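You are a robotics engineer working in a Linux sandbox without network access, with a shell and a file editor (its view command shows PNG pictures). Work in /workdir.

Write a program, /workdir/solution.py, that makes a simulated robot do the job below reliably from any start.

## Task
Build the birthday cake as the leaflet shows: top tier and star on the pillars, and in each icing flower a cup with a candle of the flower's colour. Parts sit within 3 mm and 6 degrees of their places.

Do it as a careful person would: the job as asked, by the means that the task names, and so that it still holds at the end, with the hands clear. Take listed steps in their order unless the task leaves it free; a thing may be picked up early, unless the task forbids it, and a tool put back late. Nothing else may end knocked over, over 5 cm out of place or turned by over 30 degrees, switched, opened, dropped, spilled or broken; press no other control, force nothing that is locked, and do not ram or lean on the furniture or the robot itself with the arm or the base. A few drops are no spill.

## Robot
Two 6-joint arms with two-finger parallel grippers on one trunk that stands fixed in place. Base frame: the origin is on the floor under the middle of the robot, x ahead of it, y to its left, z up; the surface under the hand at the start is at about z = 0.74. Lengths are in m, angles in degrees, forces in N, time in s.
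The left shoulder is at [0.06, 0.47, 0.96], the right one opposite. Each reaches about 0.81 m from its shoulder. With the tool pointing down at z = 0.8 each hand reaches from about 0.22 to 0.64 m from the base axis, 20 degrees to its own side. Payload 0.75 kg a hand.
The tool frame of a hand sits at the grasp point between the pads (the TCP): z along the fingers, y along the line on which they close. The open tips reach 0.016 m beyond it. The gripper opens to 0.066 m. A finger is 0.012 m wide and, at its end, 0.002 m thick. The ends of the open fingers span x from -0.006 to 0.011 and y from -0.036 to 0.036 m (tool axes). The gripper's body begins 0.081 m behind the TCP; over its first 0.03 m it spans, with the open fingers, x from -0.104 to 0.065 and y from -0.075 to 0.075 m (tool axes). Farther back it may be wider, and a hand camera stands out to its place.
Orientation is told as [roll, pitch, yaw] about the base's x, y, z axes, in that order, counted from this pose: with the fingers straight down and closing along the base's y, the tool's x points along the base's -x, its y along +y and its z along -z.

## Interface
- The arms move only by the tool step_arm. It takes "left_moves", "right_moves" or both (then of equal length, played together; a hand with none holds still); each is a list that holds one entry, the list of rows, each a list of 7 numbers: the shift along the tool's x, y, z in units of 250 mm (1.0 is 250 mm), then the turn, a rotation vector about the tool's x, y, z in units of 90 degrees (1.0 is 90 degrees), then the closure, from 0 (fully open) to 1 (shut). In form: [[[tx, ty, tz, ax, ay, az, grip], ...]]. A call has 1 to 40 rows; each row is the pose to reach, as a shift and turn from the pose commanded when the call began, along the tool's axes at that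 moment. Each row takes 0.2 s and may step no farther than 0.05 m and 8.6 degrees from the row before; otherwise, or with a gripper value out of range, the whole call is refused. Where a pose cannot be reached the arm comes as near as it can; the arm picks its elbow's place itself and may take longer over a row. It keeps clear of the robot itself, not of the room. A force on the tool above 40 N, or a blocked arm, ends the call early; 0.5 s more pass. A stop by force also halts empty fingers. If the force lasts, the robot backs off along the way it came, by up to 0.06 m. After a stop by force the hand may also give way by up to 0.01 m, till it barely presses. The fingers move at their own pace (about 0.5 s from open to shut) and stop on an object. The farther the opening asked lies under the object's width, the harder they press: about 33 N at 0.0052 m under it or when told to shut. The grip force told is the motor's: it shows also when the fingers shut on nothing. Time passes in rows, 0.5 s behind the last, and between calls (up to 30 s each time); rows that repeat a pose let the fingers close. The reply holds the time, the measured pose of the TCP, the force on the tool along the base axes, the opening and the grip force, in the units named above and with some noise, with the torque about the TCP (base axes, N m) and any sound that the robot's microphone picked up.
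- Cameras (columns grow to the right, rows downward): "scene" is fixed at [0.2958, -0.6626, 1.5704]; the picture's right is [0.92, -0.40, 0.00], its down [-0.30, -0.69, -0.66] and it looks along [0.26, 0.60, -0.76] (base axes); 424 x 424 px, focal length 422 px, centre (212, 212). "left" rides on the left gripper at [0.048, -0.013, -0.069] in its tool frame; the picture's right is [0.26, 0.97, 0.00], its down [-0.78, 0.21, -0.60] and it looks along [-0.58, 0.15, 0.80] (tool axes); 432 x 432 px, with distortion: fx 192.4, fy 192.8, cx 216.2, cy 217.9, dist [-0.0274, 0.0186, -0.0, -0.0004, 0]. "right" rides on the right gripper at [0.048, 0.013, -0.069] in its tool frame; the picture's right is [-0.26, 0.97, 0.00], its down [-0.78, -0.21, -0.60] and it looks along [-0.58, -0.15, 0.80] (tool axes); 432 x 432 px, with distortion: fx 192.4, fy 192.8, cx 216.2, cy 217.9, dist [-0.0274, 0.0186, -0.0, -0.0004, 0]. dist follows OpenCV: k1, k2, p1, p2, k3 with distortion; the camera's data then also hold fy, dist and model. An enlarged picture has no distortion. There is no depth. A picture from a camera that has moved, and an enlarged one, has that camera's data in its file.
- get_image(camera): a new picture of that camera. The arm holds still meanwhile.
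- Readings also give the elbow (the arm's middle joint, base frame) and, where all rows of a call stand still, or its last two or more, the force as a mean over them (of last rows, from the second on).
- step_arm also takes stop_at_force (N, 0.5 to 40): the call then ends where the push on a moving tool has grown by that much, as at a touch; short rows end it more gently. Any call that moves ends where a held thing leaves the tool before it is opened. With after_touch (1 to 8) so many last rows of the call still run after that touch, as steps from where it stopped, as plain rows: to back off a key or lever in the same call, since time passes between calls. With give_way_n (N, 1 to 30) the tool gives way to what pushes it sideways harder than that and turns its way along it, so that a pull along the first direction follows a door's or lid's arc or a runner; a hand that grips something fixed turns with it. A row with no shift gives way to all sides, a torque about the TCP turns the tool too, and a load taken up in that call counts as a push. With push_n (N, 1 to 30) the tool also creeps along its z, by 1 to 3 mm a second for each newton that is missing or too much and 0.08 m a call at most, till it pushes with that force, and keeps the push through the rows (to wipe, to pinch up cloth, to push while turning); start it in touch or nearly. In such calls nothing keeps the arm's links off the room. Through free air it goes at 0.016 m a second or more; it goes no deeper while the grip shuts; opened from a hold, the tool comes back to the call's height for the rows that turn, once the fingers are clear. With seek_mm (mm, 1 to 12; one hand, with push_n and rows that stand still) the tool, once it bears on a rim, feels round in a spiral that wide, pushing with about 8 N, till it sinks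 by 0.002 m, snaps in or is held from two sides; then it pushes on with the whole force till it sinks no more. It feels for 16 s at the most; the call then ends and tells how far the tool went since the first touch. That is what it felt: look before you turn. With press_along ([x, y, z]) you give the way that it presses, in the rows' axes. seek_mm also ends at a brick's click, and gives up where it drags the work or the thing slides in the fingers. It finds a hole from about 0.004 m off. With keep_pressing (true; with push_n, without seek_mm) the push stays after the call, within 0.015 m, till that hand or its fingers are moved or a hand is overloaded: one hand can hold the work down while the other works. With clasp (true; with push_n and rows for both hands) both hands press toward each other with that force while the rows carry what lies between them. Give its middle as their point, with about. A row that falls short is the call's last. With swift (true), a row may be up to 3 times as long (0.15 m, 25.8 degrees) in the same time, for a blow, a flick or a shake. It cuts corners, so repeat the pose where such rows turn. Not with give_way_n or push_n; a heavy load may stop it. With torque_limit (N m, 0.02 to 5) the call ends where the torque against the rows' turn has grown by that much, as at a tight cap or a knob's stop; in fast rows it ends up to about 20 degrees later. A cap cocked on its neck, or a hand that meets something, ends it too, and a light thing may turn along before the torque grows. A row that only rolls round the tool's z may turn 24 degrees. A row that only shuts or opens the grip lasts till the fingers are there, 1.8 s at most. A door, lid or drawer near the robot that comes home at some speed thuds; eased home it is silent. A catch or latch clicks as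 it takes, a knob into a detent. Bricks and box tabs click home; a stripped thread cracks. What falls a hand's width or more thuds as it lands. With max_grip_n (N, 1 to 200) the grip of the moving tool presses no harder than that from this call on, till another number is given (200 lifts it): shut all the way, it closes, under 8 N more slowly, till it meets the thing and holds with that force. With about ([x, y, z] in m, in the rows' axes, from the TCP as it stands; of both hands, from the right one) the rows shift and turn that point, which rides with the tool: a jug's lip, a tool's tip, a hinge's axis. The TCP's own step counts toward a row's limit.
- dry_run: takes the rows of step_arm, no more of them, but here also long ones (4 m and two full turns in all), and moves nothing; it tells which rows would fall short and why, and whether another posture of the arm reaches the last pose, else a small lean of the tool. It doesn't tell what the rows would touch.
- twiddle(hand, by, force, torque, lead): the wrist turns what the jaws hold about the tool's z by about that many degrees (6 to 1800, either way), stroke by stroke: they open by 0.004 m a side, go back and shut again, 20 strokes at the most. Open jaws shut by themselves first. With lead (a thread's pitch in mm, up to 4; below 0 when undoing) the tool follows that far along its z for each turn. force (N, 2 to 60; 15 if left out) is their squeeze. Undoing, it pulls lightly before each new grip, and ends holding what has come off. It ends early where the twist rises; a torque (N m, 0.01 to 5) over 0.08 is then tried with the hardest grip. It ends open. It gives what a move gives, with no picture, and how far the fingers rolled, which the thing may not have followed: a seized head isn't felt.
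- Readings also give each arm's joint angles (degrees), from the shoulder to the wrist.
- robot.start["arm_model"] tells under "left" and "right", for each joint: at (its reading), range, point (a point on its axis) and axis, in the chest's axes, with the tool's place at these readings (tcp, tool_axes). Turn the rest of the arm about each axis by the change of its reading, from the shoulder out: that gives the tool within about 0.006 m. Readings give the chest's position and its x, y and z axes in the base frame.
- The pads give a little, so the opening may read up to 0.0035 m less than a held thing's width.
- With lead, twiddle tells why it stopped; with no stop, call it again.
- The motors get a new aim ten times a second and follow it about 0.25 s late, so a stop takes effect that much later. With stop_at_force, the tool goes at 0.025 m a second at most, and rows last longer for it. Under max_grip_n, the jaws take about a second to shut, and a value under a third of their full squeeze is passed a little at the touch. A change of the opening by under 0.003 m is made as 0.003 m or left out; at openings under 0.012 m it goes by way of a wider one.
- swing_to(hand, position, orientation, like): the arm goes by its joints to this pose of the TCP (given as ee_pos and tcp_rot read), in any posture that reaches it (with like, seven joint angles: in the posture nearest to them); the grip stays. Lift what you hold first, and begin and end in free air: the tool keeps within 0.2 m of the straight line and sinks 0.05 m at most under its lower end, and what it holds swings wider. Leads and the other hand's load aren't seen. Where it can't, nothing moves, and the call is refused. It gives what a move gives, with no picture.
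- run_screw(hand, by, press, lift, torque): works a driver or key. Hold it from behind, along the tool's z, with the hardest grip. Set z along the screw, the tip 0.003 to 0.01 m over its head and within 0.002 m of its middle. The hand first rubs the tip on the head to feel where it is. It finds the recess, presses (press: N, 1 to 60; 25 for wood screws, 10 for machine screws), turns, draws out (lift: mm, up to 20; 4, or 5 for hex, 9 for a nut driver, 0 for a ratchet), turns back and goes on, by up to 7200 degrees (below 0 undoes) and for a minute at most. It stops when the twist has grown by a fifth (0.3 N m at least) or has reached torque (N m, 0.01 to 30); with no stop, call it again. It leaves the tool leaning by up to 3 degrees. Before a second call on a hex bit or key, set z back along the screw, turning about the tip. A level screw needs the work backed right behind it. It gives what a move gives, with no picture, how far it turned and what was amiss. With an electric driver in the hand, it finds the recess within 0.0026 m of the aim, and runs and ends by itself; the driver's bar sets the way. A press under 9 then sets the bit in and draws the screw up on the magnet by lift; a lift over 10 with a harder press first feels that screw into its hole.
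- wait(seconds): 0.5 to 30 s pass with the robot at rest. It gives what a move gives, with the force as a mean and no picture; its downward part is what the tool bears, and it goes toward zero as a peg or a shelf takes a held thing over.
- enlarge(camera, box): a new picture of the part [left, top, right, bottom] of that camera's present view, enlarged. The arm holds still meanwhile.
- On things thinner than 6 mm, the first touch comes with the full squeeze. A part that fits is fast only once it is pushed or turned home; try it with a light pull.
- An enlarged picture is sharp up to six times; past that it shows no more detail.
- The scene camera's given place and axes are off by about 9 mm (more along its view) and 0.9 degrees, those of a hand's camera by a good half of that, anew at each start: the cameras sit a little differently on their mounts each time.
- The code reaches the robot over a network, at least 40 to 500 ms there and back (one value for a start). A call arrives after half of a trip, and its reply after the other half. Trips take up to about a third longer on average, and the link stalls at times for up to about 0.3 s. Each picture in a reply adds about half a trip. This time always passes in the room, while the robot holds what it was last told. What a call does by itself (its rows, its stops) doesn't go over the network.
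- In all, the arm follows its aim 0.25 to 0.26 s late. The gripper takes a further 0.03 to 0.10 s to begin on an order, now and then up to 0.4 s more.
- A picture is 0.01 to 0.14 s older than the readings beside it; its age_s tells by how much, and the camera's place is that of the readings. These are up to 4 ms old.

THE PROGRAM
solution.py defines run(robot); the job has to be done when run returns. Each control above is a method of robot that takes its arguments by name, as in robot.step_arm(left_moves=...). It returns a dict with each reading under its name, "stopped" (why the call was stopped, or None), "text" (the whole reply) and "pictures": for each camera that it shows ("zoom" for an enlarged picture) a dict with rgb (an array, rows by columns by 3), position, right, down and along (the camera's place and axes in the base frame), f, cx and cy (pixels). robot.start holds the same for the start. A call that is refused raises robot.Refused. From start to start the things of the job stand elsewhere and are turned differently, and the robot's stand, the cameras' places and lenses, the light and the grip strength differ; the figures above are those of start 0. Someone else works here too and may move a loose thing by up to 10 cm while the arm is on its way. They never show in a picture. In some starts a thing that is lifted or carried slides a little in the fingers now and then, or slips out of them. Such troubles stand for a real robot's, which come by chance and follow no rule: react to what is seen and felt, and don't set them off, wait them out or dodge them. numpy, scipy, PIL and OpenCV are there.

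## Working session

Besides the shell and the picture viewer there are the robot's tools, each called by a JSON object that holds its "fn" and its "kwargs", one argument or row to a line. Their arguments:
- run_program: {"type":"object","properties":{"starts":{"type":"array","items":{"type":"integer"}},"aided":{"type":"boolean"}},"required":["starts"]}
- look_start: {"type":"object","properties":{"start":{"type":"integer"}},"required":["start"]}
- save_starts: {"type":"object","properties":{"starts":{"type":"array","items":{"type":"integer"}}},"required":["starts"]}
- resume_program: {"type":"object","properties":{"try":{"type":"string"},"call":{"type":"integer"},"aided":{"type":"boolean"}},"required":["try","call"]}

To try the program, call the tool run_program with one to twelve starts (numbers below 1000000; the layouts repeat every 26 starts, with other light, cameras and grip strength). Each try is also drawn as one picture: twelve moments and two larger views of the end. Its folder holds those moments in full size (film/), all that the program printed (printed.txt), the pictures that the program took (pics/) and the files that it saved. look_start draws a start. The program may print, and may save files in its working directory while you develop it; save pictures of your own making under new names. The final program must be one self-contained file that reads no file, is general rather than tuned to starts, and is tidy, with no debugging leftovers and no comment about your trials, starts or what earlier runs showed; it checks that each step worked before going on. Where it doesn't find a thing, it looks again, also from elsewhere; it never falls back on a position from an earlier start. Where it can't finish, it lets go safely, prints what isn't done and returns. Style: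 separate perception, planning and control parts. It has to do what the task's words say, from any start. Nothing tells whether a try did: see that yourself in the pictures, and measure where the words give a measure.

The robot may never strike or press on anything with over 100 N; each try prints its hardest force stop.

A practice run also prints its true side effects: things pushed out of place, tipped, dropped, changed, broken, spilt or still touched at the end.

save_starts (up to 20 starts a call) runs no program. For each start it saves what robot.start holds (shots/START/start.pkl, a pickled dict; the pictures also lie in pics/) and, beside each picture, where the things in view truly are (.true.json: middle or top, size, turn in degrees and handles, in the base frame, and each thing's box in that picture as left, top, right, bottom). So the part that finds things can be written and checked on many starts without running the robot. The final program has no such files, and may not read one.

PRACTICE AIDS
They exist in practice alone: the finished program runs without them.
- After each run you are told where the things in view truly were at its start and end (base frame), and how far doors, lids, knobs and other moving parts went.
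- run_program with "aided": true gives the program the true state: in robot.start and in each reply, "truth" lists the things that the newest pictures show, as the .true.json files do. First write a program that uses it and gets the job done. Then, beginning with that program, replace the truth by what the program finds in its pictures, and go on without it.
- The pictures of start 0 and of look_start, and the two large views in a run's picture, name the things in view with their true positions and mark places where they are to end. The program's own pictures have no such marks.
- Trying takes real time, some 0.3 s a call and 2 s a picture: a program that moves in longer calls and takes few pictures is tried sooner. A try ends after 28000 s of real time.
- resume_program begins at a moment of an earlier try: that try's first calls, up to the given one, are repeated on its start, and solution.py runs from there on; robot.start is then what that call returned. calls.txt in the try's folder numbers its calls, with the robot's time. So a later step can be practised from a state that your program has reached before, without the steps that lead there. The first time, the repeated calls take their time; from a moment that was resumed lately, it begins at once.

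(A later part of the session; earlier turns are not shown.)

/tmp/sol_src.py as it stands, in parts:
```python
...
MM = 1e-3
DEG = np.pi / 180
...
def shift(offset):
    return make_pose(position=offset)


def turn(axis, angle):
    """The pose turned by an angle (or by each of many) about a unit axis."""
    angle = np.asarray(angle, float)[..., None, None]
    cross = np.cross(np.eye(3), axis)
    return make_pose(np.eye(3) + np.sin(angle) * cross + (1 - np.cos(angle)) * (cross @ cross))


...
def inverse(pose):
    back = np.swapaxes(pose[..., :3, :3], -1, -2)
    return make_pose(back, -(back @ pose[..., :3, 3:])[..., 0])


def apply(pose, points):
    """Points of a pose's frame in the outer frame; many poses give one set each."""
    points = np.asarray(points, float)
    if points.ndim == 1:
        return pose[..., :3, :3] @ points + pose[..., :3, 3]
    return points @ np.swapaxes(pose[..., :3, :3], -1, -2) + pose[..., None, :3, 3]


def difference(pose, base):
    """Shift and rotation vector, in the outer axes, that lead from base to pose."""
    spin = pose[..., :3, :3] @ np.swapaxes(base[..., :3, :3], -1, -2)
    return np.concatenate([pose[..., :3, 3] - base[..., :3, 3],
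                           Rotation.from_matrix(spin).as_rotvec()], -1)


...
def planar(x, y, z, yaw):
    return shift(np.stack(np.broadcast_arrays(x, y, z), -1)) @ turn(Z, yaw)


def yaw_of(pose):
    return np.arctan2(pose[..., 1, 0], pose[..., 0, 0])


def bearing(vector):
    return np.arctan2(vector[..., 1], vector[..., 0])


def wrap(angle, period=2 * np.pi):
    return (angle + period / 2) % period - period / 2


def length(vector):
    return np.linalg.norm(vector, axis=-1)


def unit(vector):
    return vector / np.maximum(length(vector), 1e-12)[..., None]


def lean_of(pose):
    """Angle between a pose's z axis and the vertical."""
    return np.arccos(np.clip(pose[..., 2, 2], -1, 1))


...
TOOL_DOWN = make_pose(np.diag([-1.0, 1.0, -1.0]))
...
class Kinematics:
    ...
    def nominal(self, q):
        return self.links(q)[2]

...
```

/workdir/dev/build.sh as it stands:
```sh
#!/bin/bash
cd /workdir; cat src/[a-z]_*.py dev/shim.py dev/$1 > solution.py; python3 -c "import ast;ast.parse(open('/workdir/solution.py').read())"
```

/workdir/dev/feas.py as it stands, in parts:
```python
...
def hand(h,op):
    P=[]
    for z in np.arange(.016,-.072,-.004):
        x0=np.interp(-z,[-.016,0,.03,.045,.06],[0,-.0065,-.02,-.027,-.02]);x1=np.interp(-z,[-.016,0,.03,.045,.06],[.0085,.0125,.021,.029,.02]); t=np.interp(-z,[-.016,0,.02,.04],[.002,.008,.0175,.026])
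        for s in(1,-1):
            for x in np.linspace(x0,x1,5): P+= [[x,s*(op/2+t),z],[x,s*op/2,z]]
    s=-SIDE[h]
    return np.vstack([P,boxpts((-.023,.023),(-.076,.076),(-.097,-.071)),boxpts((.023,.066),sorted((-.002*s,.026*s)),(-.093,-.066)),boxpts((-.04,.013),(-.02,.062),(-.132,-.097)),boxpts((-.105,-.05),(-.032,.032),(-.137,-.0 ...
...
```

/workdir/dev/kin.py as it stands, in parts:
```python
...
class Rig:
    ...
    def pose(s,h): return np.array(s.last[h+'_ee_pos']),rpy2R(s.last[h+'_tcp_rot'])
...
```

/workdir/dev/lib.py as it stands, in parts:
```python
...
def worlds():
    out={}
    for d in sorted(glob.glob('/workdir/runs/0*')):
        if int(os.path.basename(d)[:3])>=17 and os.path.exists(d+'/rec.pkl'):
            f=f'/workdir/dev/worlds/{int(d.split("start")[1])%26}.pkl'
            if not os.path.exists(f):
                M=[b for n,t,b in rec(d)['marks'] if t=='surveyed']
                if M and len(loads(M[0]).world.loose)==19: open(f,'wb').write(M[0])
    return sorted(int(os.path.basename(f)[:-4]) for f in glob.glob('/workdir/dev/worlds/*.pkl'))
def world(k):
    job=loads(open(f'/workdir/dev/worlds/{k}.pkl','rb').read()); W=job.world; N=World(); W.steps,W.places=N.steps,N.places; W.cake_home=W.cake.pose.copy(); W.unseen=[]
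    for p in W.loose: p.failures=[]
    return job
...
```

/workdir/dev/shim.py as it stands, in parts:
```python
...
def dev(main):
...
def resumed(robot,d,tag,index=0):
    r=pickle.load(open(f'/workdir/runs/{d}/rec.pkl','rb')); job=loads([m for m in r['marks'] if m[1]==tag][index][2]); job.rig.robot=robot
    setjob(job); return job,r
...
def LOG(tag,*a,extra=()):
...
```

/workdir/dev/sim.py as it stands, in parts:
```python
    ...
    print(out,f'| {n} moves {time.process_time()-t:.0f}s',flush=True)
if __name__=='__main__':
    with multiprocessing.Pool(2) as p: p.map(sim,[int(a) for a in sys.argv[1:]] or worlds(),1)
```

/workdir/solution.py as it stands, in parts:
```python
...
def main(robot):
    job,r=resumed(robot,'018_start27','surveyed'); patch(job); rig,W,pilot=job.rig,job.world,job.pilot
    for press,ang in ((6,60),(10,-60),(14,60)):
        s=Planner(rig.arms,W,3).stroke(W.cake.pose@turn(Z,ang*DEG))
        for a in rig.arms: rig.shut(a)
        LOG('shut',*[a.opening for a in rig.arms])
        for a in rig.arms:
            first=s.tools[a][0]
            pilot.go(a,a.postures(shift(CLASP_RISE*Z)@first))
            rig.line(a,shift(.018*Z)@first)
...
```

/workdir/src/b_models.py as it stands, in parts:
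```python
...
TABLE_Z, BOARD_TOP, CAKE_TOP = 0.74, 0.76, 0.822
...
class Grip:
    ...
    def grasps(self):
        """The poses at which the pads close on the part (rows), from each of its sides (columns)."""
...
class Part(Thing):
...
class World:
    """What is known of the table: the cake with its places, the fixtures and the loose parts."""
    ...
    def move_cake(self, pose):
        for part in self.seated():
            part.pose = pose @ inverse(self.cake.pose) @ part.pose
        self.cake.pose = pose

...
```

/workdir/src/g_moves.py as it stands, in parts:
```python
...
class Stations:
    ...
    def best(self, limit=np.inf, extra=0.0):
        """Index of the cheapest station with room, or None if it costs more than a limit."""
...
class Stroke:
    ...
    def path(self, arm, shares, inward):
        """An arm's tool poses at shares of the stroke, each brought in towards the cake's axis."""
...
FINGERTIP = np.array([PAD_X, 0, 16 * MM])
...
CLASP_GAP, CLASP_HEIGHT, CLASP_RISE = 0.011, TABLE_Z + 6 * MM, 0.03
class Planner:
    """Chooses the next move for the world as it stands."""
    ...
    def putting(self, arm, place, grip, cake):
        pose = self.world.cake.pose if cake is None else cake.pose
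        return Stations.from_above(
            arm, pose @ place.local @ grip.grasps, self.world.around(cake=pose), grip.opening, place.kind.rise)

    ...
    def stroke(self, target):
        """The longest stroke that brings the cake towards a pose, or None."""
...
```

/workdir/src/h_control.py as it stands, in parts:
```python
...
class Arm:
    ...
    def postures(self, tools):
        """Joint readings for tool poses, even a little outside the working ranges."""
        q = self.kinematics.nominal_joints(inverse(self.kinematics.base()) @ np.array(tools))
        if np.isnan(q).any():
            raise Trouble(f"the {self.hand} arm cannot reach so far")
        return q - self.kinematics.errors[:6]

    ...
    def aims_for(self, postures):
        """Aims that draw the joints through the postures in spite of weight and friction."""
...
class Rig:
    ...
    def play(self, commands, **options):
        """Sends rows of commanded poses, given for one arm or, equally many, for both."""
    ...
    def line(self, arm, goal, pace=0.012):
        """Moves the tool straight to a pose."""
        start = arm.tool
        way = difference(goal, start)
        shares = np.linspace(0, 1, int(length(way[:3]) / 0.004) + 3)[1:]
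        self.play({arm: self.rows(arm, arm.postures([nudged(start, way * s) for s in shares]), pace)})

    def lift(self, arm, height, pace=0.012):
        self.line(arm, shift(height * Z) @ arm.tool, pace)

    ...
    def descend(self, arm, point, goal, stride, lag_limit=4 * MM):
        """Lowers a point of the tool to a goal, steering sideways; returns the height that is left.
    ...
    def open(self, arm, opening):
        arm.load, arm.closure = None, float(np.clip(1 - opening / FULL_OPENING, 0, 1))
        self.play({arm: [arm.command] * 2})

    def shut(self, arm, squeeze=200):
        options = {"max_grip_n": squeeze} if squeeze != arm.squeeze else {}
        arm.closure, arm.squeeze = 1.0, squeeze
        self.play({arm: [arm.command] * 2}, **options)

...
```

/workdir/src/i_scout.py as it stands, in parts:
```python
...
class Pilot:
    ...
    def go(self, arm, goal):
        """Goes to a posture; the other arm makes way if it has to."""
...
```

```bash
cd /workdir; cat runs/019_start27/full.txt
```

```text
2 shut 0 0
d: -0.8 0.0 6.9; 0 d: -0.1 0.0 2.9; 0 d: 0.6 0.4 0.9; 0 d: 0.4 0.8 -0.3; 0 8 beside 0.3 0.9 -0.3 / -0.5 -0.3 0.1; -25024.2 59766.1 53507.2 / -1673.7 3289.6 -815.2; 25.00
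d: -0.5 0.2 7.6; 0 d: 0.9 -0.1 4.9; 0.23 d: 1.7 0.7 3.7; 1.13 d: -0.0 0.5 1.8; 0.67 d: -1.1 -1.1 -1.0; 0 15 beside -1.1 -1.1 -1.0 / -0.1 0.1 0.2; 39990.2 44286.3 85598.1 / 1524.7 1855.3 2105.0; 25.00
at [array([0.7, 1.3, 0.6]), array([ 1.5,  1.5, -1.3])] [20.6, -5.7, -6.0] [-15.5, -16.5, 7.4]
at [array([8.9, 1.5, 0.3]), array([-0. , -1.8, -1. ])] [16.3, -3.8, -6.5] [-22.3, -17.8, 6.0]
at [array([-5.2,  9. , -0.7]), array([  2.9, -10. ,  -2.6])] [15.6, -9.1, -8.3] [21.5, 14.8, -8.1]
27 # stroke 6 60 0.86 0.98 2.9 -0.5 0.0 / -0.0 -0.0 -40.5;
29 shut 0 0
d: -1.1 0.2 8.0; 0 d: 0.3 -0.1 4.4; 0 d: 0.8 -0.3 3.0; 0.33 d: 1.2 0.6 -0.6; 0 36 beside 1.2 0.6 -0.6 / -0.2 -0.3 0.0; -31173.0 41981.0 90319.5 / -2115.7 2206.1 -426.1; 25.00
d: -1.0 -0.1 8.0; 0 d: -0.9 -0.3 2.2; 0 d: 0.0 -0.6 -0.2; 0 42 beside 0.0 -0.7 -0.3 / 0.0 -0.0 0.2; 32942.8 61982.7 48882.3 / 1181.9 2980.3 -8028.1; 25.00
at [array([ 3.5, -2.1, -1.7]), array([ 5.3, -3.4,  0.1])] [-20.4, 17.3, 8.6] [-19.4, -20.0, 5.2]
at [array([-2. , -1.3, -0.7]), array([11.3,  1.9, -1. ])] [-24.8, 15.6, 6.8] [14.7, 5.3, -7.6]
at [array([ 5.3,  9.1, -0.6]), array([-4.5, -9.4,  0.3])] [-24.2, 10.0, 3.8] [14.3, 11.9, -7.4]
53 # stroke 10 -60 0.92 0.97 -2.0 4.2 0.0 / 0.0 -0.0 41.5;
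55 shut 0 0
d: -1.4 0.6 7.5; 0 d: 1.0 -0.5 4.3; 0 d: 0.3 -0.0 1.3; 0 d: -1.1 -0.2 -1.3; 0 62 beside -1.0 -0.2 -1.3 / 0.1 0.4 0.1; -24853.4 60135.5 52792.4 / -1645.5 3356.8 -848.7; 25.00
d: 0.3 -0.5 6.7; 0 d: -0.1 -0.0 2.6; 0 d: -0.6 0.4 0.4; 0 68 beside -0.6 0.4 0.3 / 0.1 -0.2 0.3; 41158.2 43981.5 86004.2 / 1508.6 1810.1 -8146.2; 25.00
at [array([2.8, 1.7, 2.1]), array([ 6. ,  5.9, -2.5])] [23.0, -1.9, -4.7] [-18.6, -21.5, 9.0]
at [array([10.7, -3.8, -3.6]), array([-3. ,  4.2, -1.8])] [15.4, -3.7, -6.8] [-21.6, -18.3, 5.1]
at [array([-4.1,  8.3,  0.3]), array([ 4.5, -9.3, -0.8])] [14.7, -9.6, -8.2] [22.7, 15.6, -8.4]
81 # stroke 14 60 0.83 0.98 3.3 1.8 -0.1 / 0.0 -0.0 -46.6;
```

View /workdir/runs/019_start27/film.png

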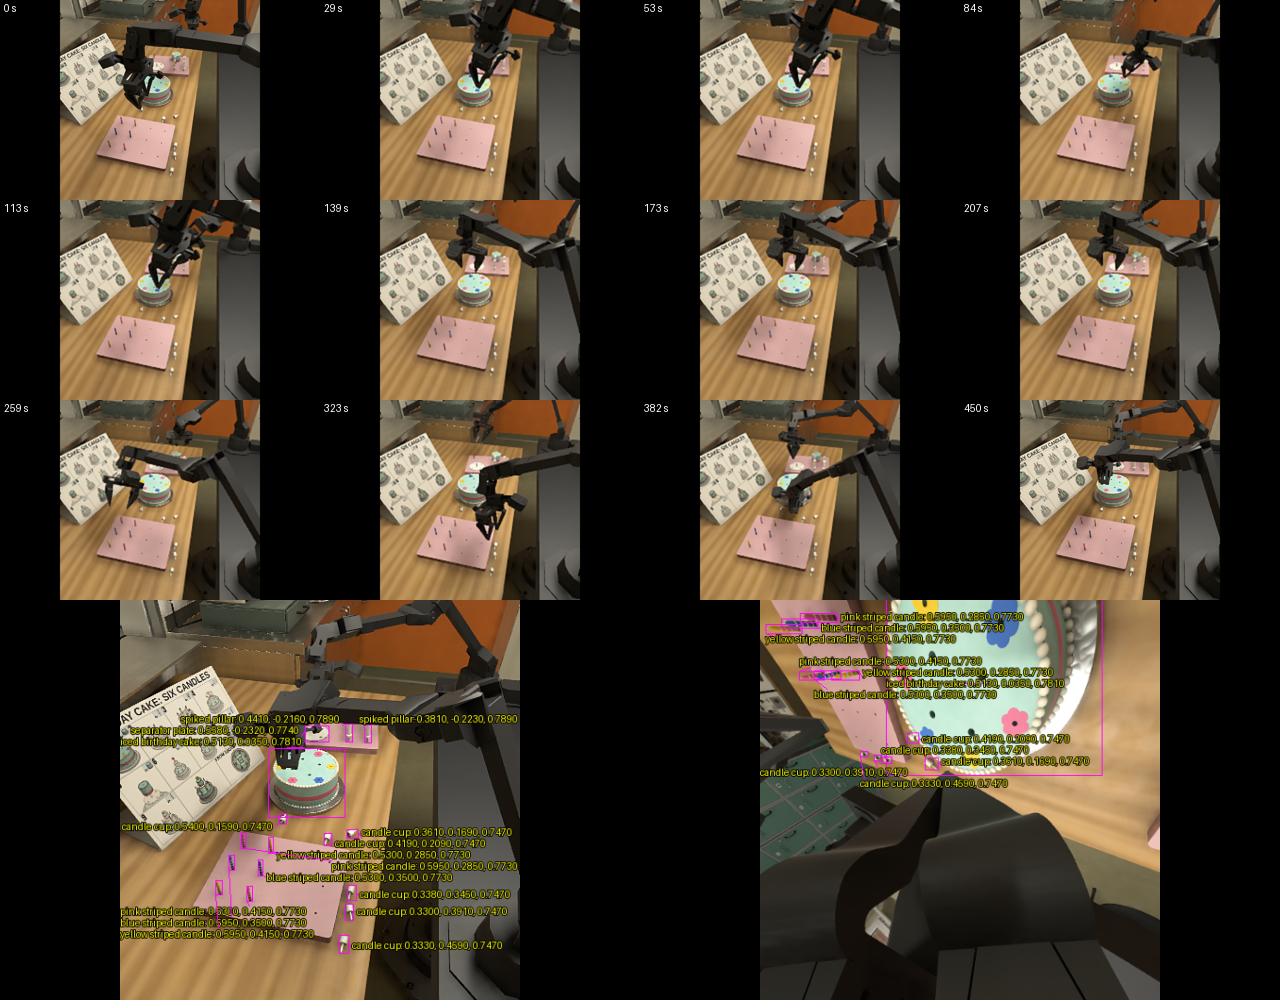

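```bash
cd /workdir; cat > dev/x5.py <<'E'
def patch(job):
    W=job.world; N=World(); W.steps,W.places=N.steps,N.places; W.cake_home=W.cake.pose.copy(); W.unseen=[]
    for p in W.loose: p.failures=[]
    for a in job.rig.arms: a.grip=None
def main(robot):
    job,r=resumed(robot,'018_start27','surveyed'); patch(job); rig,W,pilot=job.rig,job.world,job.pilot
    def truth():
        t=[t for t in robot.get_image(camera='scene')['truth'] if 'iced' in t['name']][0]; return planar(*t['centre'][:2],CAKE_TOP,t['yaw']*DEG)
    T0=truth(); F=W.cake.pose@inverse(T0); F=shift(W.cake.pose[:3,3]-T0[:3,3]); dy=yaw_of(W.cake.pose)-yaw_of(T0)
    for press,ang in ((10,60),(20,-60),(30,60)):
        s=Planner(rig.arms,W,3).stroke(W.cake.pose@turn(Z,ang*DEG))
        for a in rig.arms: rig.shut(a)
        for a in rig.arms:
            first=s.tools[a][0]
            pilot.go(a,a.postures(shift(CLASP_RISE*Z)@first))
            rig.line(a,shift(.018*Z)@first)
            rig.descend(a,FINGERTIP,apply(first,FINGERTIP),.01)
            LOG('beside',difference(a.tool,first),first[:3,:3],bearing(first[:3,3]-W.cake.pose[:3,3])/DEG)
        d=CLASP_GAP+press*MM; T1=truth()
        B=[a.band_errors.copy() for a in rig.arms]
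        n=16
        shares=np.r_[[0]*5,np.linspace(0,1,n)[1:],[1]*5]; inward=np.r_[np.linspace(0,d,6)[1:],[d]*(n-1),np.linspace(d,0,5)]
        paths={a:s.path(a,shares,inward) for a in rig.arms}
        cmds={a:a.kinematics.nominal(a.aims_for(a.postures(paths[a]))) for a in rig.arms}
        for lo,hi in ((0,5),(5,8),(8,11),(11,14),(14,17),(17,20),(20,25)):
            rig.play({a:c[lo:hi] for a,c in cmds.items()}); T=truth(); c=(F@T)[:3,3]; o=''
            for a in rig.arms:
                tip=apply(a.tool,FINGERTIP); out=unit((tip-c)*[1,1,0]); lag=apply(paths[a][hi-1],FINGERTIP)-tip
                o+=f' | r {length((tip-c)[:2])/MM:.1f} z {tip[2]/MM:.1f} side {bearing(out)/DEG:.0f} lag in {-lag@out/MM:.1f} along {lag@np.cross(Z,out)/MM:.1f} up {lag[2]/MM:.1f}'
            print(f'{press} cmd {shares[hi-1]*ang:.0f} cake {wrap(yaw_of(T)-yaw_of(T1))/DEG:.1f}',((T[:3,3]-T1[:3,3])/MM).round(1),o)
        for a,b in zip(rig.arms,B): a.band_errors=b
        for a in rig.arms: rig.lift(a,CLASP_RISE)
        W.move_cake(F@truth()@turn(Z,dy))
run=dev(main)
E
dev/build.sh x5.py
```

```text
(no output)
```

{"fn": "resume_program", "kwargs": {
  "try": "018_start27",
  "call": 172,
  "aided": true
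}}

```text
start 27: the program ran to its end; ended at 429 s after 79 calls; force stops 1, the hardest at 40 N; side effects: party cake is still touched; picture: runs/020_start27/film.png
truly, at the start (base frame, m): iced birthday cake middle [0.509, 0.029, 0.781], turned 60.0 degrees; spiked pillar middle [0.381, -0.223, 0.789], turned -83.0 degrees; spiked pillar middle [0.441, -0.216, 0.789], turned -83.0 degrees; spiked pillar middle [0.388, -0.278, 0.789], turned -83.0 degrees; spiked pillar middle [0.447, -0.27, 0.789], turned -83.0 degrees; separator plate middle [0.558, -0.232, 0.774], turned -83.0 degrees; small top tier middle [0.451, -0.347, 0.784], turned -83.0 degrees; gold star topper middle [0.6, -0.328, 0.774], turned -83.0 degrees; candle cup middle [0.361, 0.169, 0.747], turned -20.0 degrees; pink striped candle middle [0.53, 0.415, 0.773], turned -90.0 degrees; candle cup middle [0.419, 0.209, 0.747], turned 177.0 degrees; blue striped candle middle [0.595, 0.35, 0.773], turned -90.0 degrees; candle cup middle [0.54, 0.159, 0.747], turned 178.0 degrees; yellow striped candle middle [0.53, 0.285, 0.773], turned -90.0 degrees; candle cup middle [0.338, 0.345, 0.747], turned 1.0 degrees; pink striped candle middle [0.595, 0.285, 0.773], turned -90.0 degrees
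truly, at the end (base frame, m): iced birthday cake middle [0.523, 0.035, 0.781], turned 61.0 degrees; spiked pillar middle [0.381, -0.223, 0.789], turned -83.0 degrees; spiked pillar middle [0.441, -0.216, 0.789], turned -83.0 degrees; spiked pillar middle [0.388, -0.278, 0.789], turned -83.0 degrees; spiked pillar middle [0.447, -0.27, 0.789], turned -83.0 degrees; separator plate middle [0.558, -0.232, 0.774], turned -83.0 degrees; small top tier middle [0.451, -0.347, 0.784], turned -83.0 degrees; candle cup middle [0.361, 0.169, 0.747], turned -20.0 degrees; pink striped candle middle [0.53, 0.415, 0.773], turned -90.0 degrees; candle cup middle [0.419, 0.209, 0.747], turned 177.0 degrees; blue striped candle middle [0.595, 0.35, 0.773], turned -90.0 degrees; candle cup middle [0.54, 0.159, 0.747], turned 178.0 degrees; yellow striped candle middle [0.53, 0.285, 0.773], turned -90.0 degrees; candle cup middle [0.338, 0.345, 0.747], turned 1.0 degrees; pink striped candle middle [0.595, 0.285, 0.773], turned -90.0 degrees; candle cup middle [0.33, 0.391, 0.747], turned 22.0 degrees
   ! 79 step_arm stopped in row 5 (right hand): the force on the tool passed its limit at 40 N (the readings are from after the stop); the commanded pose is now the measured one ["left joints allow a turn about the tool's z of: [190.0, -150.0]", "right joints allow a turn about the tool's z of: [310.0, -40.0]", 'stops so far: 1, the hardest at 40 N', 'stopped in row 5 (right hand): the force on the tool passed its limit at 40 N (the readings are from after the stop); the commanded pose is now the measured one']
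Traceback (most recent call last):

calls 79 pics 20 sim 429 real 50 in calls 49
```

```bash
cd /workdir; grep -v '^d:' runs/020_start27/full.txt; grep -o 'beside.*' runs/020_start27/full.txt
```

```text
10 cmd 0 cake 0.0 [1. 3. 0.]  | r 104.0 z 744.7 side 60 lag in 12.1 along -0.3 up 1.3 | r 103.3 z 744.0 side -118 lag in 5.2 along -2.3 up 2.0
10 cmd 12 cake 1.0 [1. 3. 0.]  | r 98.8 z 743.3 side 71 lag in 6.9 along 1.6 up 2.7 | r 98.9 z 745.1 side -108 lag in 0.8 along 0.1 up 0.9
10 cmd 24 cake 2.0 [1. 3. 0.]  | r 97.7 z 745.3 side 82 lag in 5.9 along 3.9 up 0.7 | r 100.3 z 744.0 side -96 lag in 2.2 along -0.3 up 2.0
10 cmd 36 cake 4.0 [1. 3. 0.]  | r 100.0 z 745.3 side 92 lag in 8.1 along 7.3 up 0.7 | r 101.7 z 743.6 side -85 lag in 3.8 along -0.1 up 2.4
10 cmd 48 cake 8.0 [0. 2. 0.]  | r 99.1 z 745.4 side 103 lag in 6.4 along 8.6 up 0.6 | r 102.3 z 744.1 side -72 lag in 5.4 along -0.7 up 1.9
10 cmd 60 cake 11.0 [0. 0. 0.]  | r 99.5 z 743.1 side 116 lag in 4.8 along 6.7 up 2.9 | r 102.4 z 744.4 side -60 lag in 7.4 along 0.4 up 1.6
10 cmd 60 cake 11.0 [0. 0. 0.]  | r 115.9 z 744.4 side 120 lag in -0.1 along -0.1 up 1.6 | r 115.9 z 744.1 side -61 lag in -0.1 along 1.4 up 1.9
20 cmd -0 cake 0.0 [ 7. -6.  0.]  | r 102.8 z 743.4 side 119 lag in 9.2 along 4.6 up 2.6 | r 102.8 z 745.2 side -59 lag in 26.5 along -4.3 up 0.8
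20 cmd -12 cake -5.0 [ 5. -6.  0.]  | r 95.7 z 743.0 side 111 lag in 3.4 along -2.0 up 3.0 | r 94.3 z 746.4 side -69 lag in 16.9 along -7.4 up -0.4
20 cmd -24 cake -6.0 [ 5. -6.  0.]  | r 94.2 z 745.0 side 98 lag in 2.6 along 1.2 up 1.0 | r 93.3 z 741.8 side -82 lag in 15.0 along -7.4 up 4.2
20 cmd -36 cake -9.0 [ 3. -3.  0.]  | r 93.3 z 743.5 side 86 lag in 5.6 along 1.0 up 2.5 | r 92.8 z 744.0 side -92 lag in 10.9 along -8.7 up 2.0
20 cmd -48 cake -10.0 [ 4. -3.  0.]  | r 94.8 z 743.6 side 74 lag in 8.1 along 1.7 up 2.4 | r 90.4 z 740.5 side -108 lag in 6.9 along -4.1 up 5.5
20 cmd -60 cake -10.0 [ 4. -3.  0.]  | r 94.5 z 743.8 side 63 lag in 8.8 along -0.2 up 2.2 | r 90.5 z 739.9 side -119 lag in 6.2 along -6.2 up 6.1
20 cmd -60 cake -10.0 [ 4. -3.  0.]  | r 116.3 z 744.8 side 63 lag in -0.4 along -0.5 up 1.2 | r 115.5 z 745.9 side -122 lag in 0.0 along -0.5 up 0.1
   ! 79 step_arm stopped in row 5 (right hand): the force on the tool passed its limit at 40 N (the readings are from after the stop); the commanded pose is now the measured one ["left joints allow a turn about the tool's z of: [190.0, -150.0]", "right joints allow a turn about the tool's z of: [310.0, -40.0]", 'stops so far: 1, the hardest at 40 N', 'stopped in row 5 (right hand): the force on the tool passed its limit at 40 N (the readings are from after the stop); the commanded pose is now the measured one']
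Traceback (most recent call last):
  File "solution.py", line 2000, in run
    try: main(REC)
         ~~~~^^^^^
  File "solution.py", line 2064, in main
    rig.play({a:c[lo:hi] for a,c in cmds.items()}); T=truth(); c=(F@T)[:3,3]; o=''
    ~~~~~~~~^^^^^^^^^^^^^^^^^^^^^^^^^^^^^^^^^^^^^^
  File "solution.py", line 1693, in play
    raise Trouble(f"the arm was stopped: {reply['stopped']}")
<run_path>.Trouble: the arm was stopped: stopped in row 5 (right hand): the force on the tool passed its limit at 40 N (the readings are from after the stop); the commanded pose is now the measured one

beside -0.2 0.2 -0.4 / -0.3 -0.2 0.2; -1.0 -0.0 -0.0 0.0 0.9 -0.4 0.0 -0.4 -0.9; 59.96
beside -0.7 -1.3 -0.2 / -0.1 0.0 0.2; -1.0 0.2 0.1 0.3 0.9 0.4 -0.0 0.4 -0.9; -117.35
beside -0.7 0.6 -0.9 / -0.5 -0.8 -0.4; -1.0 -0.0 -0.0 0.0 0.9 -0.4 0.0 -0.4 -0.9; 116.73
beside -0.0 0.3 0.5 / -0.3 0.3 0.1; 1.0 -0.2 0.1 -0.3 -0.9 0.4 0.0 -0.4 -0.9; -63.69
beside 0.1 0.4 -0.9 / -0.4 -0.5 -0.4; -1.0 -0.0 -0.0 0.0 0.9 -0.4 0.0 -0.4 -0.9; 59.96
beside 0.9 -0.3 0.1 / 0.5 -0.8 0.1; 1.0 -0.2 0.1 -0.3 -0.9 0.4 0.0 -0.4 -0.9; -120.98
```

```bash
cd /workdir; cat > dev/x5.py <<'E'
def patch(job):
    W=job.world; N=World(); W.steps,W.places=N.steps,N.places; W.cake_home=W.cake.pose.copy(); W.unseen=[]
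    for p in W.loose: p.failures=[]
    for a in job.rig.arms: a.grip=None
def main(robot):
    global combinations
    job,r=resumed(robot,'018_start27','surveyed'); patch(job); rig,W,pilot=job.rig,job.world,job.pilot
    def truth():
        t=[t for t in robot.get_image(camera='scene')['truth'] if 'iced' in t['name']][0]; return planar(*t['centre'][:2],CAKE_TOP,t['yaw']*DEG)
    T0=truth(); F=shift(W.cake.pose[:3,3]-T0[:3,3]); dy=yaw_of(W.cake.pose)-yaw_of(T0); comb=combinations
    for press,ang,tilt,spins,opening in ((8,-40,30,(0,180),0),(8,40,55,(0,180),0),(8,-40,55,(90,270),0),(8,40,30,(0,180),.02),(8,-40,55,(0,180),.02),(8,40,42,(0,180),.04)):
        combinations=lambda *r: comb(np.array([-15,0,15])*DEG,[tilt*DEG],np.array(spins)*DEG,[1.0 if opening else .5]) if len(r)==4 and len(r[3])==2 else comb(*r)
        s=Planner(rig.arms,W,6).stroke(W.cake.pose@turn(Z,ang*DEG)); combinations=comb
        print('variant',press,ang,tilt,spins,opening, s and wrap(yaw_of(s.cakes[2])-yaw_of(s.cakes[0]))/DEG)
        if not s: continue
        for a in rig.arms: rig.open(a,opening)
        for a in rig.arms:
            first=s.tools[a][0]
            pilot.go(a,a.postures(shift(CLASP_RISE*Z)@first))
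            rig.line(a,shift(.018*Z)@first)
            rig.descend(a,FINGERTIP,apply(first,FINGERTIP),.01)
        print()
        d=CLASP_GAP+press*MM; T1=truth()
        B=[a.band_errors.copy() for a in rig.arms]
        n=11
        shares=np.r_[[0]*5,np.linspace(0,1,n)[1:],[1]*5]; inward=np.r_[np.linspace(0,d,6)[1:],[d]*(n-1),np.linspace(d,0,5)]
        paths={a:s.path(a,shares,inward) for a in rig.arms}
        cmds={a:a.kinematics.nominal(a.aims_for(a.postures(paths[a]))) for a in rig.arms}
        for lo,hi in ((0,5),(5,10),(10,15),(15,20)):
            rig.play({a:c[lo:hi] for a,c in cmds.items()}); T=truth(); c=(F@T)[:3,3]; o=''
            for a in rig.arms:
                tip=apply(a.tool,FINGERTIP); out=unit((tip-c)*[1,1,0]); lag=apply(paths[a][hi-1],FINGERTIP)-tip
                o+=f' | r {length((tip-c)[:2])/MM:.1f} z {tip[2]/MM:.1f} side {bearing(out)/DEG:.0f} lag in {-lag@out/MM:.1f} along {lag@np.cross(Z,out)/MM:.1f} up {lag[2]/MM:.1f}'
            print(f'{press} cmd {shares[hi-1]*ang:.0f} cake {wrap(yaw_of(T)-yaw_of(T1))/DEG:.1f}',((T[:3,3]-T1[:3,3])/MM).round(1),o)
        for a,b in zip(rig.arms,B): a.band_errors=b
        for a in rig.arms: rig.lift(a,CLASP_RISE)
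        W.move_cake(F@truth()@turn(Z,dy))
run=dev(main)
E
dev/build.sh x5.py
```

```text
(no output)
```

{"fn": "resume_program", "kwargs": {
  "try": "018_start27",
  "call": 172,
  "aided": true
}}

```text
start 27: the program ran to its end; ended at 399 s after 54 calls; force stops 0; side effects: none; picture: runs/021_start27/film.png
truly, at the start (base frame, m): iced birthday cake middle [0.509, 0.029, 0.781], turned 60.0 degrees; spiked pillar middle [0.381, -0.223, 0.789], turned -83.0 degrees; spiked pillar middle [0.441, -0.216, 0.789], turned -83.0 degrees; spiked pillar middle [0.388, -0.278, 0.789], turned -83.0 degrees; spiked pillar middle [0.447, -0.27, 0.789], turned -83.0 degrees; separator plate middle [0.558, -0.232, 0.774], turned -83.0 degrees; small top tier middle [0.451, -0.347, 0.784], turned -83.0 degrees; gold star topper middle [0.6, -0.328, 0.774], turned -83.0 degrees; candle cup middle [0.361, 0.169, 0.747], turned -20.0 degrees; pink striped candle middle [0.53, 0.415, 0.773], turned -90.0 degrees; candle cup middle [0.419, 0.209, 0.747], turned 177.0 degrees; blue striped candle middle [0.595, 0.35, 0.773], turned -90.0 degrees; candle cup middle [0.54, 0.159, 0.747], turned 178.0 degrees; yellow striped candle middle [0.53, 0.285, 0.773], turned -90.0 degrees; candle cup middle [0.338, 0.345, 0.747], turned 1.0 degrees; pink striped candle middle [0.595, 0.285, 0.773], turned -90.0 degrees
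truly, at the end (base frame, m): iced birthday cake middle [0.506, 0.031, 0.781], turned 56.0 degrees; spiked pillar middle [0.381, -0.223, 0.789], turned -83.0 degrees; spiked pillar middle [0.441, -0.216, 0.789], turned -83.0 degrees; spiked pillar middle [0.388, -0.278, 0.789], turned -83.0 degrees; spiked pillar middle [0.447, -0.27, 0.789], turned -83.0 degrees; separator plate middle [0.558, -0.232, 0.774], turned -83.0 degrees; small top tier middle [0.451, -0.347, 0.784], turned -83.0 degrees; candle cup middle [0.361, 0.169, 0.747], turned -20.0 degrees; pink striped candle middle [0.53, 0.415, 0.773], turned -90.0 degrees; candle cup middle [0.419, 0.209, 0.747], turned 177.0 degrees; blue striped candle middle [0.595, 0.35, 0.773], turned -90.0 degrees; candle cup middle [0.54, 0.159, 0.747], turned 178.0 degrees; yellow striped candle middle [0.53, 0.285, 0.773], turned -90.0 degrees; candle cup middle [0.338, 0.345, 0.747], turned 1.0 degrees; pink striped candle middle [0.595, 0.285, 0.773], turned -90.0 degrees; candle cup middle [0.33, 0.391, 0.747], turned 22.0 degrees

calls 54 pics 13 sim 399 real 35 in calls 34
```

```bash
cd /workdir; grep -v '^d:' runs/021_start27/full.txt
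```

```text
variant 8 -40 30 (0, 180) 0 -40.00000000000001
8 cmd -0 cake 0.0 [ 1. -1.  0.]  | r 107.4 z 742.6 side 97 lag in 9.4 along 5.4 up 3.4 | r 103.5 z 750.0 side -78 lag in 7.7 along -4.3 up -4.0
8 cmd -20 cake -3.0 [-2. -3.  0.]  | r 106.3 z 743.8 side 78 lag in 6.0 along 1.2 up 2.2 | r 97.5 z 753.0 side -93 lag in 4.3 along -9.5 up -7.0
8 cmd -40 cake -6.0 [-5. -2.  0.]  | r 107.6 z 744.4 side 58 lag in 6.3 along 0.5 up 1.6 | r 91.9 z 753.9 side -112 lag in -0.5 along -9.0 up -7.9
8 cmd -40 cake -6.0 [-5. -2.  0.]  | r 122.0 z 743.7 side 59 lag in 1.7 along -0.3 up 2.3 | r 113.0 z 743.9 side -118 lag in 1.1 along 0.2 up 2.1
variant 8 40 55 (0, 180) 0 None
variant 8 -40 55 (90, 270) 0 None
variant 8 40 30 (0, 180) 0.02 40.00000000000001
8 cmd 0 cake 1.0 [2. 4. 0.]  | r 107.0 z 746.8 side 59 lag in 14.5 along 1.1 up -0.8 | r 107.0 z 742.0 side -118 lag in 5.6 along -3.7 up 4.0
8 cmd 20 cake 1.0 [2. 4. 0.]  | r 101.6 z 742.9 side 79 lag in 8.9 along 2.2 up 3.1 | r 103.7 z 743.5 side -100 lag in 2.4 along -0.7 up 2.5
8 cmd 40 cake 2.0 [2. 3. 0.]  | r 102.0 z 742.7 side 99 lag in 7.7 along 4.3 up 3.3 | r 103.1 z 744.0 side -81 lag in 3.5 along -1.2 up 2.0
8 cmd 40 cake 2.0 [2. 4. 0.]  | r 113.0 z 743.5 side 102 lag in 0.5 along -0.6 up 2.5 | r 119.8 z 746.4 side -81 lag in 0.2 along -0.7 up -0.4
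variant 8 -40 55 (0, 180) 0.02 None
variant 8 40 42 (0, 180) 0.04 None
```

```bash
cd /workdir/dev; cat > t21.py <<'E'
from lib import *
import multiprocessing
def f(k):
    job=world(k); W=job.world; arms=job.rig.arms; c=W.cake.pose; out=f'{k}: cake {c[0,3]:.3f} {c[1,3]:.3f}\n'
    W.loose=[]
    for step in W.steps:
        for pl in step:
            if pl.name in('cup','candle'):
                P=Planner(arms,W,7); g=c@pl.local; o=f'   {pl.name} at {bearing(g[:3,3]-c[:3,3])/DEG:5.0f}: '
                for a in arms:
                    for grip in pl.kind.grips:
                        st=P.putting(a,pl,grip,None)
                        tilts=lean_of(TOOL_DOWN@grip.grasps[:,0])/DEG
                        res=[]
                        for lo,hi in ((0,22),(22,38),(38,52),(52,67),(67,95)):
                            i=st.best(7,np.where((tilts>=lo)&(tilts<hi),0,np.inf)[:,None]); res.append('  - ' if i is None else f'{st.cost[i]:4.1f}')
                        o+=f' {a.hand[0]}['+' '.join(res)+']'
                out+=o+'\n'
            if pl.name!='cup': pl.part=Part(pl.name,c@pl.local)
        for pl in step: pl.part=Part(pl.name,c@pl.local)
    return out
if __name__=='__main__':
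    with multiprocessing.Pool(2) as p:
        for o in p.imap(f,[int(a) for a in sys.argv[1:]]): print(o,end='',flush=True)
E
OMP_NUM_THREADS=1 python3 t21.py 0 1 2 4 6 7 9 13
```

```text
0: cake 0.541 -0.064
   cup at    39:  l[  -    -   1.2   -    - ] r[  -    -    -    -    - ]
   cup at    99:  l[ 1.4  0.2  0.2  0.3  1.1] r[  -   1.1  1.1   -    - ]
   cup at   159:  l[ 1.0  0.2  0.2  0.4  1.3] r[ 0.1  0.1  0.2  0.3  0.9]
   cup at  -141:  l[  -    -   1.1   -    - ] r[ 0.1  0.1  0.5  0.8   - ]
   cup at   -81:  l[  -    -    -    -    - ] r[ 0.1  0.1  0.2  0.3  0.9]
   cup at   -21:  l[  -    -    -    -    - ] r[  -   1.1  1.1   -    - ]
   candle at    39:  l[  -    -   0.2  0.2  0.2] l[  -    -   0.2  0.1  0.1] r[  -    -    -    -    - ] r[  -    -    -    -    - ]
   candle at  -141:  l[  -    -   0.2  0.1  0.2] l[  -    -   0.1  0.1  0.2] r[ 0.1  0.1  0.1  0.1  0.1] r[ 0.1  0.1  0.1  0.1  0.1]
   candle at    99:  l[  -   0.1  0.1  0.1  0.1] l[  -   0.1  0.1  0.1  0.1] r[  -   0.5  0.2  0.2  0.1] r[  -   0.2  0.1  0.1  0.1]
   candle at   -81:  l[  -    -    -    -    - ] l[  -    -    -    -    - ] r[ 0.1  0.1  0.1  0.1  0.1] r[ 0.1  0.1  0.1  0.1  0.1]
   candle at   159:  l[ 1.8  0.1  0.1  0.1  0.1] l[ 2.0  0.1  0.1  0.1  0.1] r[ 0.1  0.1  0.1  0.1  0.1] r[ 0.1  0.1  0.1  0.1  0.1]
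   candle at   -21:  l[  -    -    -    -    - ] l[  -    -    -    -    - ] r[  -   0.5  0.2  0.1  0.1] r[  -   0.2  0.1  0.1  0.1]
1: cake 0.508 0.030
   cup at    60:  l[ 0.3  0.2  0.3  0.5   - ] r[  -    -    -    -    - ]
   cup at   120:  l[ 0.1  0.1  0.3  0.6  1.8] r[  -   1.3  1.1   -    - ]
   cup at   180:  l[ 0.1  0.1  0.2  0.3  1.0] r[ 0.1  0.1  0.2  0.3  1.0]
   cup at  -120:  l[ 1.8  0.9  0.9  1.0   - ] r[ 0.1  0.1  0.3  0.6  1.8]
   cup at   -60:  l[  -    -    -    -    - ] r[ 1.9  0.4  0.4  0.5   - ]
   cup at    -0:  l[  -    -    -    -    - ] r[  -    -    -    -    - ]
   candle at    60:  l[ 0.2  0.1  0.1  0.1  0.1] l[ 0.1  0.1  0.1  0.1  0.1] r[  -    -    -    -    - ] r[  -    -    -    -    - ]
   candle at  -120:  l[ 1.3  0.2  0.1  0.1  0.1] l[ 0.9  0.1  0.1  0.1  0.1] r[ 0.1  0.1  0.1  0.1  0.1] r[ 0.1  0.1  0.1  0.1  0.1]
   candle at   120:  l[ 0.1  0.1  0.1  0.1  0.1] l[ 0.1  0.1  0.1  0.1  0.1] r[  -   1.0  0.2  0.1  0.1] r[  -   0.6  0.1  0.1  0.1]
   candle at   -60:  l[  -    -    -    -    - ] l[  -    -    -    -    - ] r[ 1.3  0.1  0.1  0.1  0.1] r[ 1.2  0.1  0.1  0.1  0.1]
   candle at   180:  l[ 0.1  0.1  0.1  0.1  0.1] l[ 0.1  0.1  0.1  0.1  0.1] r[ 0.1  0.1  0.1  0.1  0.1] r[ 0.1  0.1  0.1  0.1  0.1]
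   candle at    -0:  l[  -    -   2.1   -    - ] l[  -   1.5  1.2   -    - ] r[  -    -    -    -    - ] r[  -    -    -    -    - ]
2: cake 0.390 -0.097
   cup at   116:  l[ 0.1  0.1  0.4  0.7  2.5] r[ 0.1  0.1  0.3  0.7   - ]
   cup at   176:  l[ 0.1  0.1  0.2  0.3  0.9] r[ 0.1  0.2  0.3  0.3  1.0]
   cup at  -124:  l[  -   1.4   -    -    - ] r[ 0.1  0.3  0.5  0.8   - ]
   cup at   -64:  l[  -    -    -    -    - ] r[ 0.1  0.1  0.2  0.3  0.9]
   cup at    -4:  l[  -    -    -    -    - ] r[ 0.1  0.3  0.6  0.7   - ]
   cup at    56:  l[ 0.3  0.2  0.2  0.4  1.0] r[ 0.2  1.6  2.0   -    - ]
   candle at   116:  l[ 0.1  0.1  0.1  0.1  0.1] l[ 0.1  0.1  0.1  0.1  0.1] r[ 0.1  0.1  0.1  0.1  0.1] r[ 0.1  0.1  0.1  0.1  0.1]
   candle at   -64:  l[  -    -    -    -    - ] l[  -    -    -    -    - ] r[ 0.1  0.1  0.1  0.1  0.1] r[ 0.1  0.1  0.1  0.1  0.1]
   candle at   176:  l[ 0.1  0.1  0.1  0.1  0.1] l[ 0.1  0.1  0.1  0.1  0.1] r[ 0.1  0.1  0.1  0.1  0.1] r[ 0.1  0.1  0.1  0.1  0.1]
   candle at    -4:  l[  -    -   0.7  0.5  0.3] l[  -    -   0.3  0.2  0.2] r[ 0.1  0.1  0.1  0.1  0.1] r[ 0.1  0.1  0.1  0.1  0.1]
   candle at  -124:  l[  -   1.2  0.3  0.2  0.3] l[  -   0.8  0.1  0.1  0.2] r[ 0.1  0.1  0.1  0.1  0.1] r[ 0.1  0.1  0.1  0.1  0.1]
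   candle at    56:  l[ 0.1  0.1  0.1  0.1  0.1] l[ 0.1  0.1  0.1  0.1  0.1] r[ 0.5  0.5  0.6  1.5   - ] r[ 0.2  0.2  0.2  1.7   - ]
4: cake 0.584 -0.210
   cup at    94:  l[  -    -    -    -    - ] r[ 0.4  0.7  0.8  1.0   - ]
   cup at   154:  l[  -    -    -    -    - ] r[ 0.1  0.1  0.2  0.3  1.0]
   cup at  -146:  l[  -    -    -    -    - ] r[ 0.1  0.2  0.4  0.8  2.5]
   cup at   -86:  l[  -    -    -    -    - ] r[ 0.1  0.1  0.2  0.3  0.9]
   cup at   -26:  l[  -    -    -    -    - ] r[  -    -   1.0   -    - ]
   cup at    34:  l[  -    -    -    -    - ] r[  -    -    -    -    - ]
   candle at    94:  l[  -    -    -    -    - ] l[  -    -    -    -    - ] r[ 0.4  0.2  0.1  0.1  0.1] r[ 0.2  0.1  0.1  0.1  0.1]
   candle at   -86:  l[  -    -    -    -    - ] l[  -    -    -    -    - ] r[ 0.1  0.1  0.1  0.1  0.1] r[ 0.1  0.1  0.1  0.1  0.1]
   candle at   154:  l[  -    -    -    -    - ] l[  -    -    -    -    - ] r[ 0.1  0.1  0.1  0.1  0.1] r[ 0.1  0.1  0.1  0.1  0.1]
   candle at   -26:  l[  -    -    -    -    - ] l[  -    -    -    -    - ] r[  -   0.2  0.1  0.1  0.1] r[  -   0.1  0.1  0.1  0.1]
   candle at  -146:  l[  -    -    -    -    - ] l[  -    -    -    -    - ] r[ 0.1  0.1  0.1  0.1  0.1] r[ 0.1  0.1  0.1  0.1  0.1]
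   candle at    34:  l[  -    -    -    -    - ] l[  -    -    -    -    - ] r[  -    -    -    -    - ] r[  -    -    -    -    - ]
6: cake 0.411 -0.115
   cup at    34:  l[  -   1.0  0.9  1.0   - ] r[ 0.1  1.7   -    -    - ]
   cup at    94:  l[ 0.1  0.1  0.2  0.4  1.2] r[ 0.1  0.4  0.8  1.0   - ]
   cup at   154:  l[ 0.1  0.1  0.2  0.3  1.2] r[ 0.1  0.1  0.2  0.3  0.9]
   cup at  -146:  l[  -   1.2  1.0  1.2   - ] r[ 0.1  0.2  0.5  0.8   - ]
   cup at   -86:  l[  -    -    -    -    - ] r[ 0.1  0.2  0.2  0.3  1.0]
   cup at   -26:  l[  -    -    -    -    - ] r[ 0.1  0.1  0.3  0.4   - ]
   candle at    34:  l[  -   0.3  0.1  0.1  0.1] l[  -   0.1  0.1  0.1  0.1] r[ 0.6  0.4  0.5  0.6  0.8] r[ 0.3  0.1  0.2  0.3  0.4]
   candle at  -146:  l[  -   0.3  0.1  0.1  0.2] l[  -   0.2  0.1  0.1  0.1] r[ 0.1  0.1  0.1  0.1  0.1] r[ 0.1  0.1  0.1  0.1  0.1]
   candle at    94:  l[ 0.1  0.1  0.1  0.1  0.1] l[ 0.1  0.1  0.1  0.1  0.1] r[ 0.1  0.1  0.1  0.1  0.1] r[ 0.1  0.1  0.1  0.1  0.1]
   candle at   -86:  l[  -    -    -    -    - ] l[  -    -    -    -    - ] r[ 0.1  0.1  0.1  0.1  0.1] r[ 0.1  0.1  0.1  0.1  0.1]
   candle at   154:  l[ 0.1  0.1  0.1  0.1  0.1] l[ 0.1  0.1  0.1  0.1  0.1] r[ 0.1  0.1  0.1  0.1  0.1] r[ 0.1  0.1  0.1  0.1  0.1]
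   candle at   -26:  l[  -    -    -    -    - ] l[  -    -    -    -    - ] r[ 0.1  0.1  0.1  0.1  0.1] r[ 0.1  0.1  0.1  0.1  0.1]
7: cake 0.573 -0.053
   cup at    35:  l[  -    -    -    -    - ] r[  -    -    -    -    - ]
   cup at    95:  l[  -   0.2  0.2  0.3  1.0] r[  -    -    -    -    - ]
   cup at   155:  l[ 2.2  0.2  0.2  0.4  1.4] r[ 0.4  0.2  0.2  0.4  1.0]
   cup at  -145:  l[  -    -   1.0  1.1   - ] r[ 0.1  0.1  0.4  0.7  2.3]
   cup at   -85:  l[  -    -    -    -    - ] r[ 0.2  0.1  0.2  0.3  0.9]
   cup at   -25:  l[  -    -    -    -    - ] r[  -   1.6  1.1   -    - ]
   candle at    35:  l[  -    -   1.1  0.2  0.3] l[  -    -   0.4  0.2  0.3] r[  -    -    -    -    - ] r[  -    -    -    -    - ]
   candle at  -145:  l[  -    -   0.2  0.1  0.1] l[  -    -   0.1  0.1  0.1] r[ 0.1  0.1  0.1  0.1  0.1] r[ 0.1  0.1  0.1  0.1  0.1]
   candle at    95:  l[  -   0.1  0.1  0.1  0.2] l[  -   0.1  0.1  0.1  0.1] r[  -    -   0.7  0.5  0.3] r[  -    -   0.3  0.2  0.2]
   candle at   -85:  l[  -    -    -    -    - ] l[  -    -    -    -    - ] r[ 0.1  0.1  0.1  0.1  0.1] r[ 0.1  0.1  0.1  0.1  0.1]
   candle at   155:  l[  -   0.1  0.1  0.1  0.1] l[  -   0.1  0.1  0.1  0.1] r[ 0.2  0.1  0.1  0.1  0.1] r[ 0.2  0.1  0.1  0.1  0.1]
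   candle at   -25:  l[  -    -    -    -    - ] l[  -    -    -    -    - ] r[  -   1.7  0.3  0.2  0.4] r[  -   1.1  0.2  0.1  0.2]
9: cake 0.594 -0.040
   cup at    -2:  l[  -    -    -    -    - ] r[  -    -    -    -    - ]
   cup at    58:  l[  -    -   1.0  1.1   - ] r[  -    -    -    -    - ]
   cup at   118:  l[  -   0.2  0.2  0.5  1.5] r[  -    -   1.0   -    - ]
   cup at   178:  l[  -   0.3  0.2  0.3  0.9] r[ 0.1  0.1  0.2  0.3  1.0]
   cup at  -122:  l[  -    -    -    -    - ] r[ 0.1  0.1  0.2  0.5  1.6]
   cup at   -62:  l[  -    -    -    -    - ] r[  -   0.7  0.7  0.7   - ]
   candle at    -2:  l[  -    -    -    -    - ] l[  -    -    -    -    - ] r[  -    -    -    -    - ] r[  -    -    -    -    - ]
   candle at   178:  l[  -   0.1  0.1  0.1  0.1] l[  -   0.1  0.1  0.1  0.1] r[ 0.2  0.1  0.1  0.1  0.1] r[ 0.2  0.1  0.1  0.1  0.1]
   candle at    58:  l[  -    -   0.1  0.1  0.2] l[  -    -   0.1  0.1  0.2] r[  -    -    -    -    - ] r[  -    -    -    -    - ]
   candle at  -122:  l[  -    -    -   0.6  0.5] l[  -    -    -   0.3  0.2] r[ 0.1  0.1  0.1  0.1  0.1] r[ 0.1  0.1  0.1  0.1  0.1]
   candle at   118:  l[  -   0.1  0.1  0.1  0.1] l[  -   0.1  0.1  0.1  0.1] r[  -   0.9  0.2  0.1  0.2] r[  -   0.5  0.1  0.1  0.1]
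   candle at   -62:  l[  -    -    -    -    - ] l[  -    -    -    -    - ] r[  -   0.2  0.1  0.1  0.2] r[  -   0.1  0.1  0.1  0.2]
13: cake 0.477 -0.043
   cup at   128:  l[ 0.1  0.1  0.4  0.8   - ] r[ 0.4  0.5  0.6  0.7   - ]
   cup at  -172:  l[ 0.2  0.1  0.2  0.3  0.9] r[ 0.1  0.1  0.2  0.4  1.2]
   cup at  -112:  l[  -   2.3  1.4   -    - ] r[ 0.1  0.2  0.3  0.5  1.5]
   cup at   -52:  l[  -    -    -    -    - ] r[ 0.2  0.1  0.3  0.5   - ]
   cup at     8:  l[  -    -   2.0   -    - ] r[  -    -    -    -    - ]
   cup at    68:  l[ 0.3  0.2  0.2  0.4  1.0] r[  -    -    -    -    - ]
   candle at   128:  l[ 0.1  0.1  0.1  0.1  0.1] l[ 0.1  0.1  0.1  0.1  0.1] r[ 0.4  0.1  0.1  0.1  0.1] r[ 0.1  0.1  0.1  0.1  0.1]
   candle at   -52:  l[  -    -    -    -    - ] l[  -    -    -    -    - ] r[ 0.1  0.1  0.1  0.1  0.1] r[ 0.1  0.1  0.1  0.1  0.1]
   candle at  -172:  l[ 0.1  0.1  0.1  0.1  0.1] l[ 0.1  0.1  0.1  0.1  0.1] r[ 0.1  0.1  0.1  0.1  0.1] r[ 0.1  0.1  0.1  0.1  0.1]
   candle at     8:  l[  -    -   0.6  0.3  0.2] l[  -    -   0.2  0.2  0.1] r[  -   1.7  1.2   -    - ] r[  -   1.0  0.8  1.3   - ]
   candle at  -112:  l[  -    -   0.8  0.2  0.4] l[  -    -   0.5  0.1  0.1] r[ 0.1  0.1  0.1  0.1  0.1] r[ 0.1  0.1  0.1  0.1  0.1]
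   candle at    68:  l[ 0.2  0.1  0.1  0.1  0.1] l[ 0.2  0.1  0.1  0.1  0.1] r[  -    -    -    -    - ] r[  -    -    -    -    - ]
```

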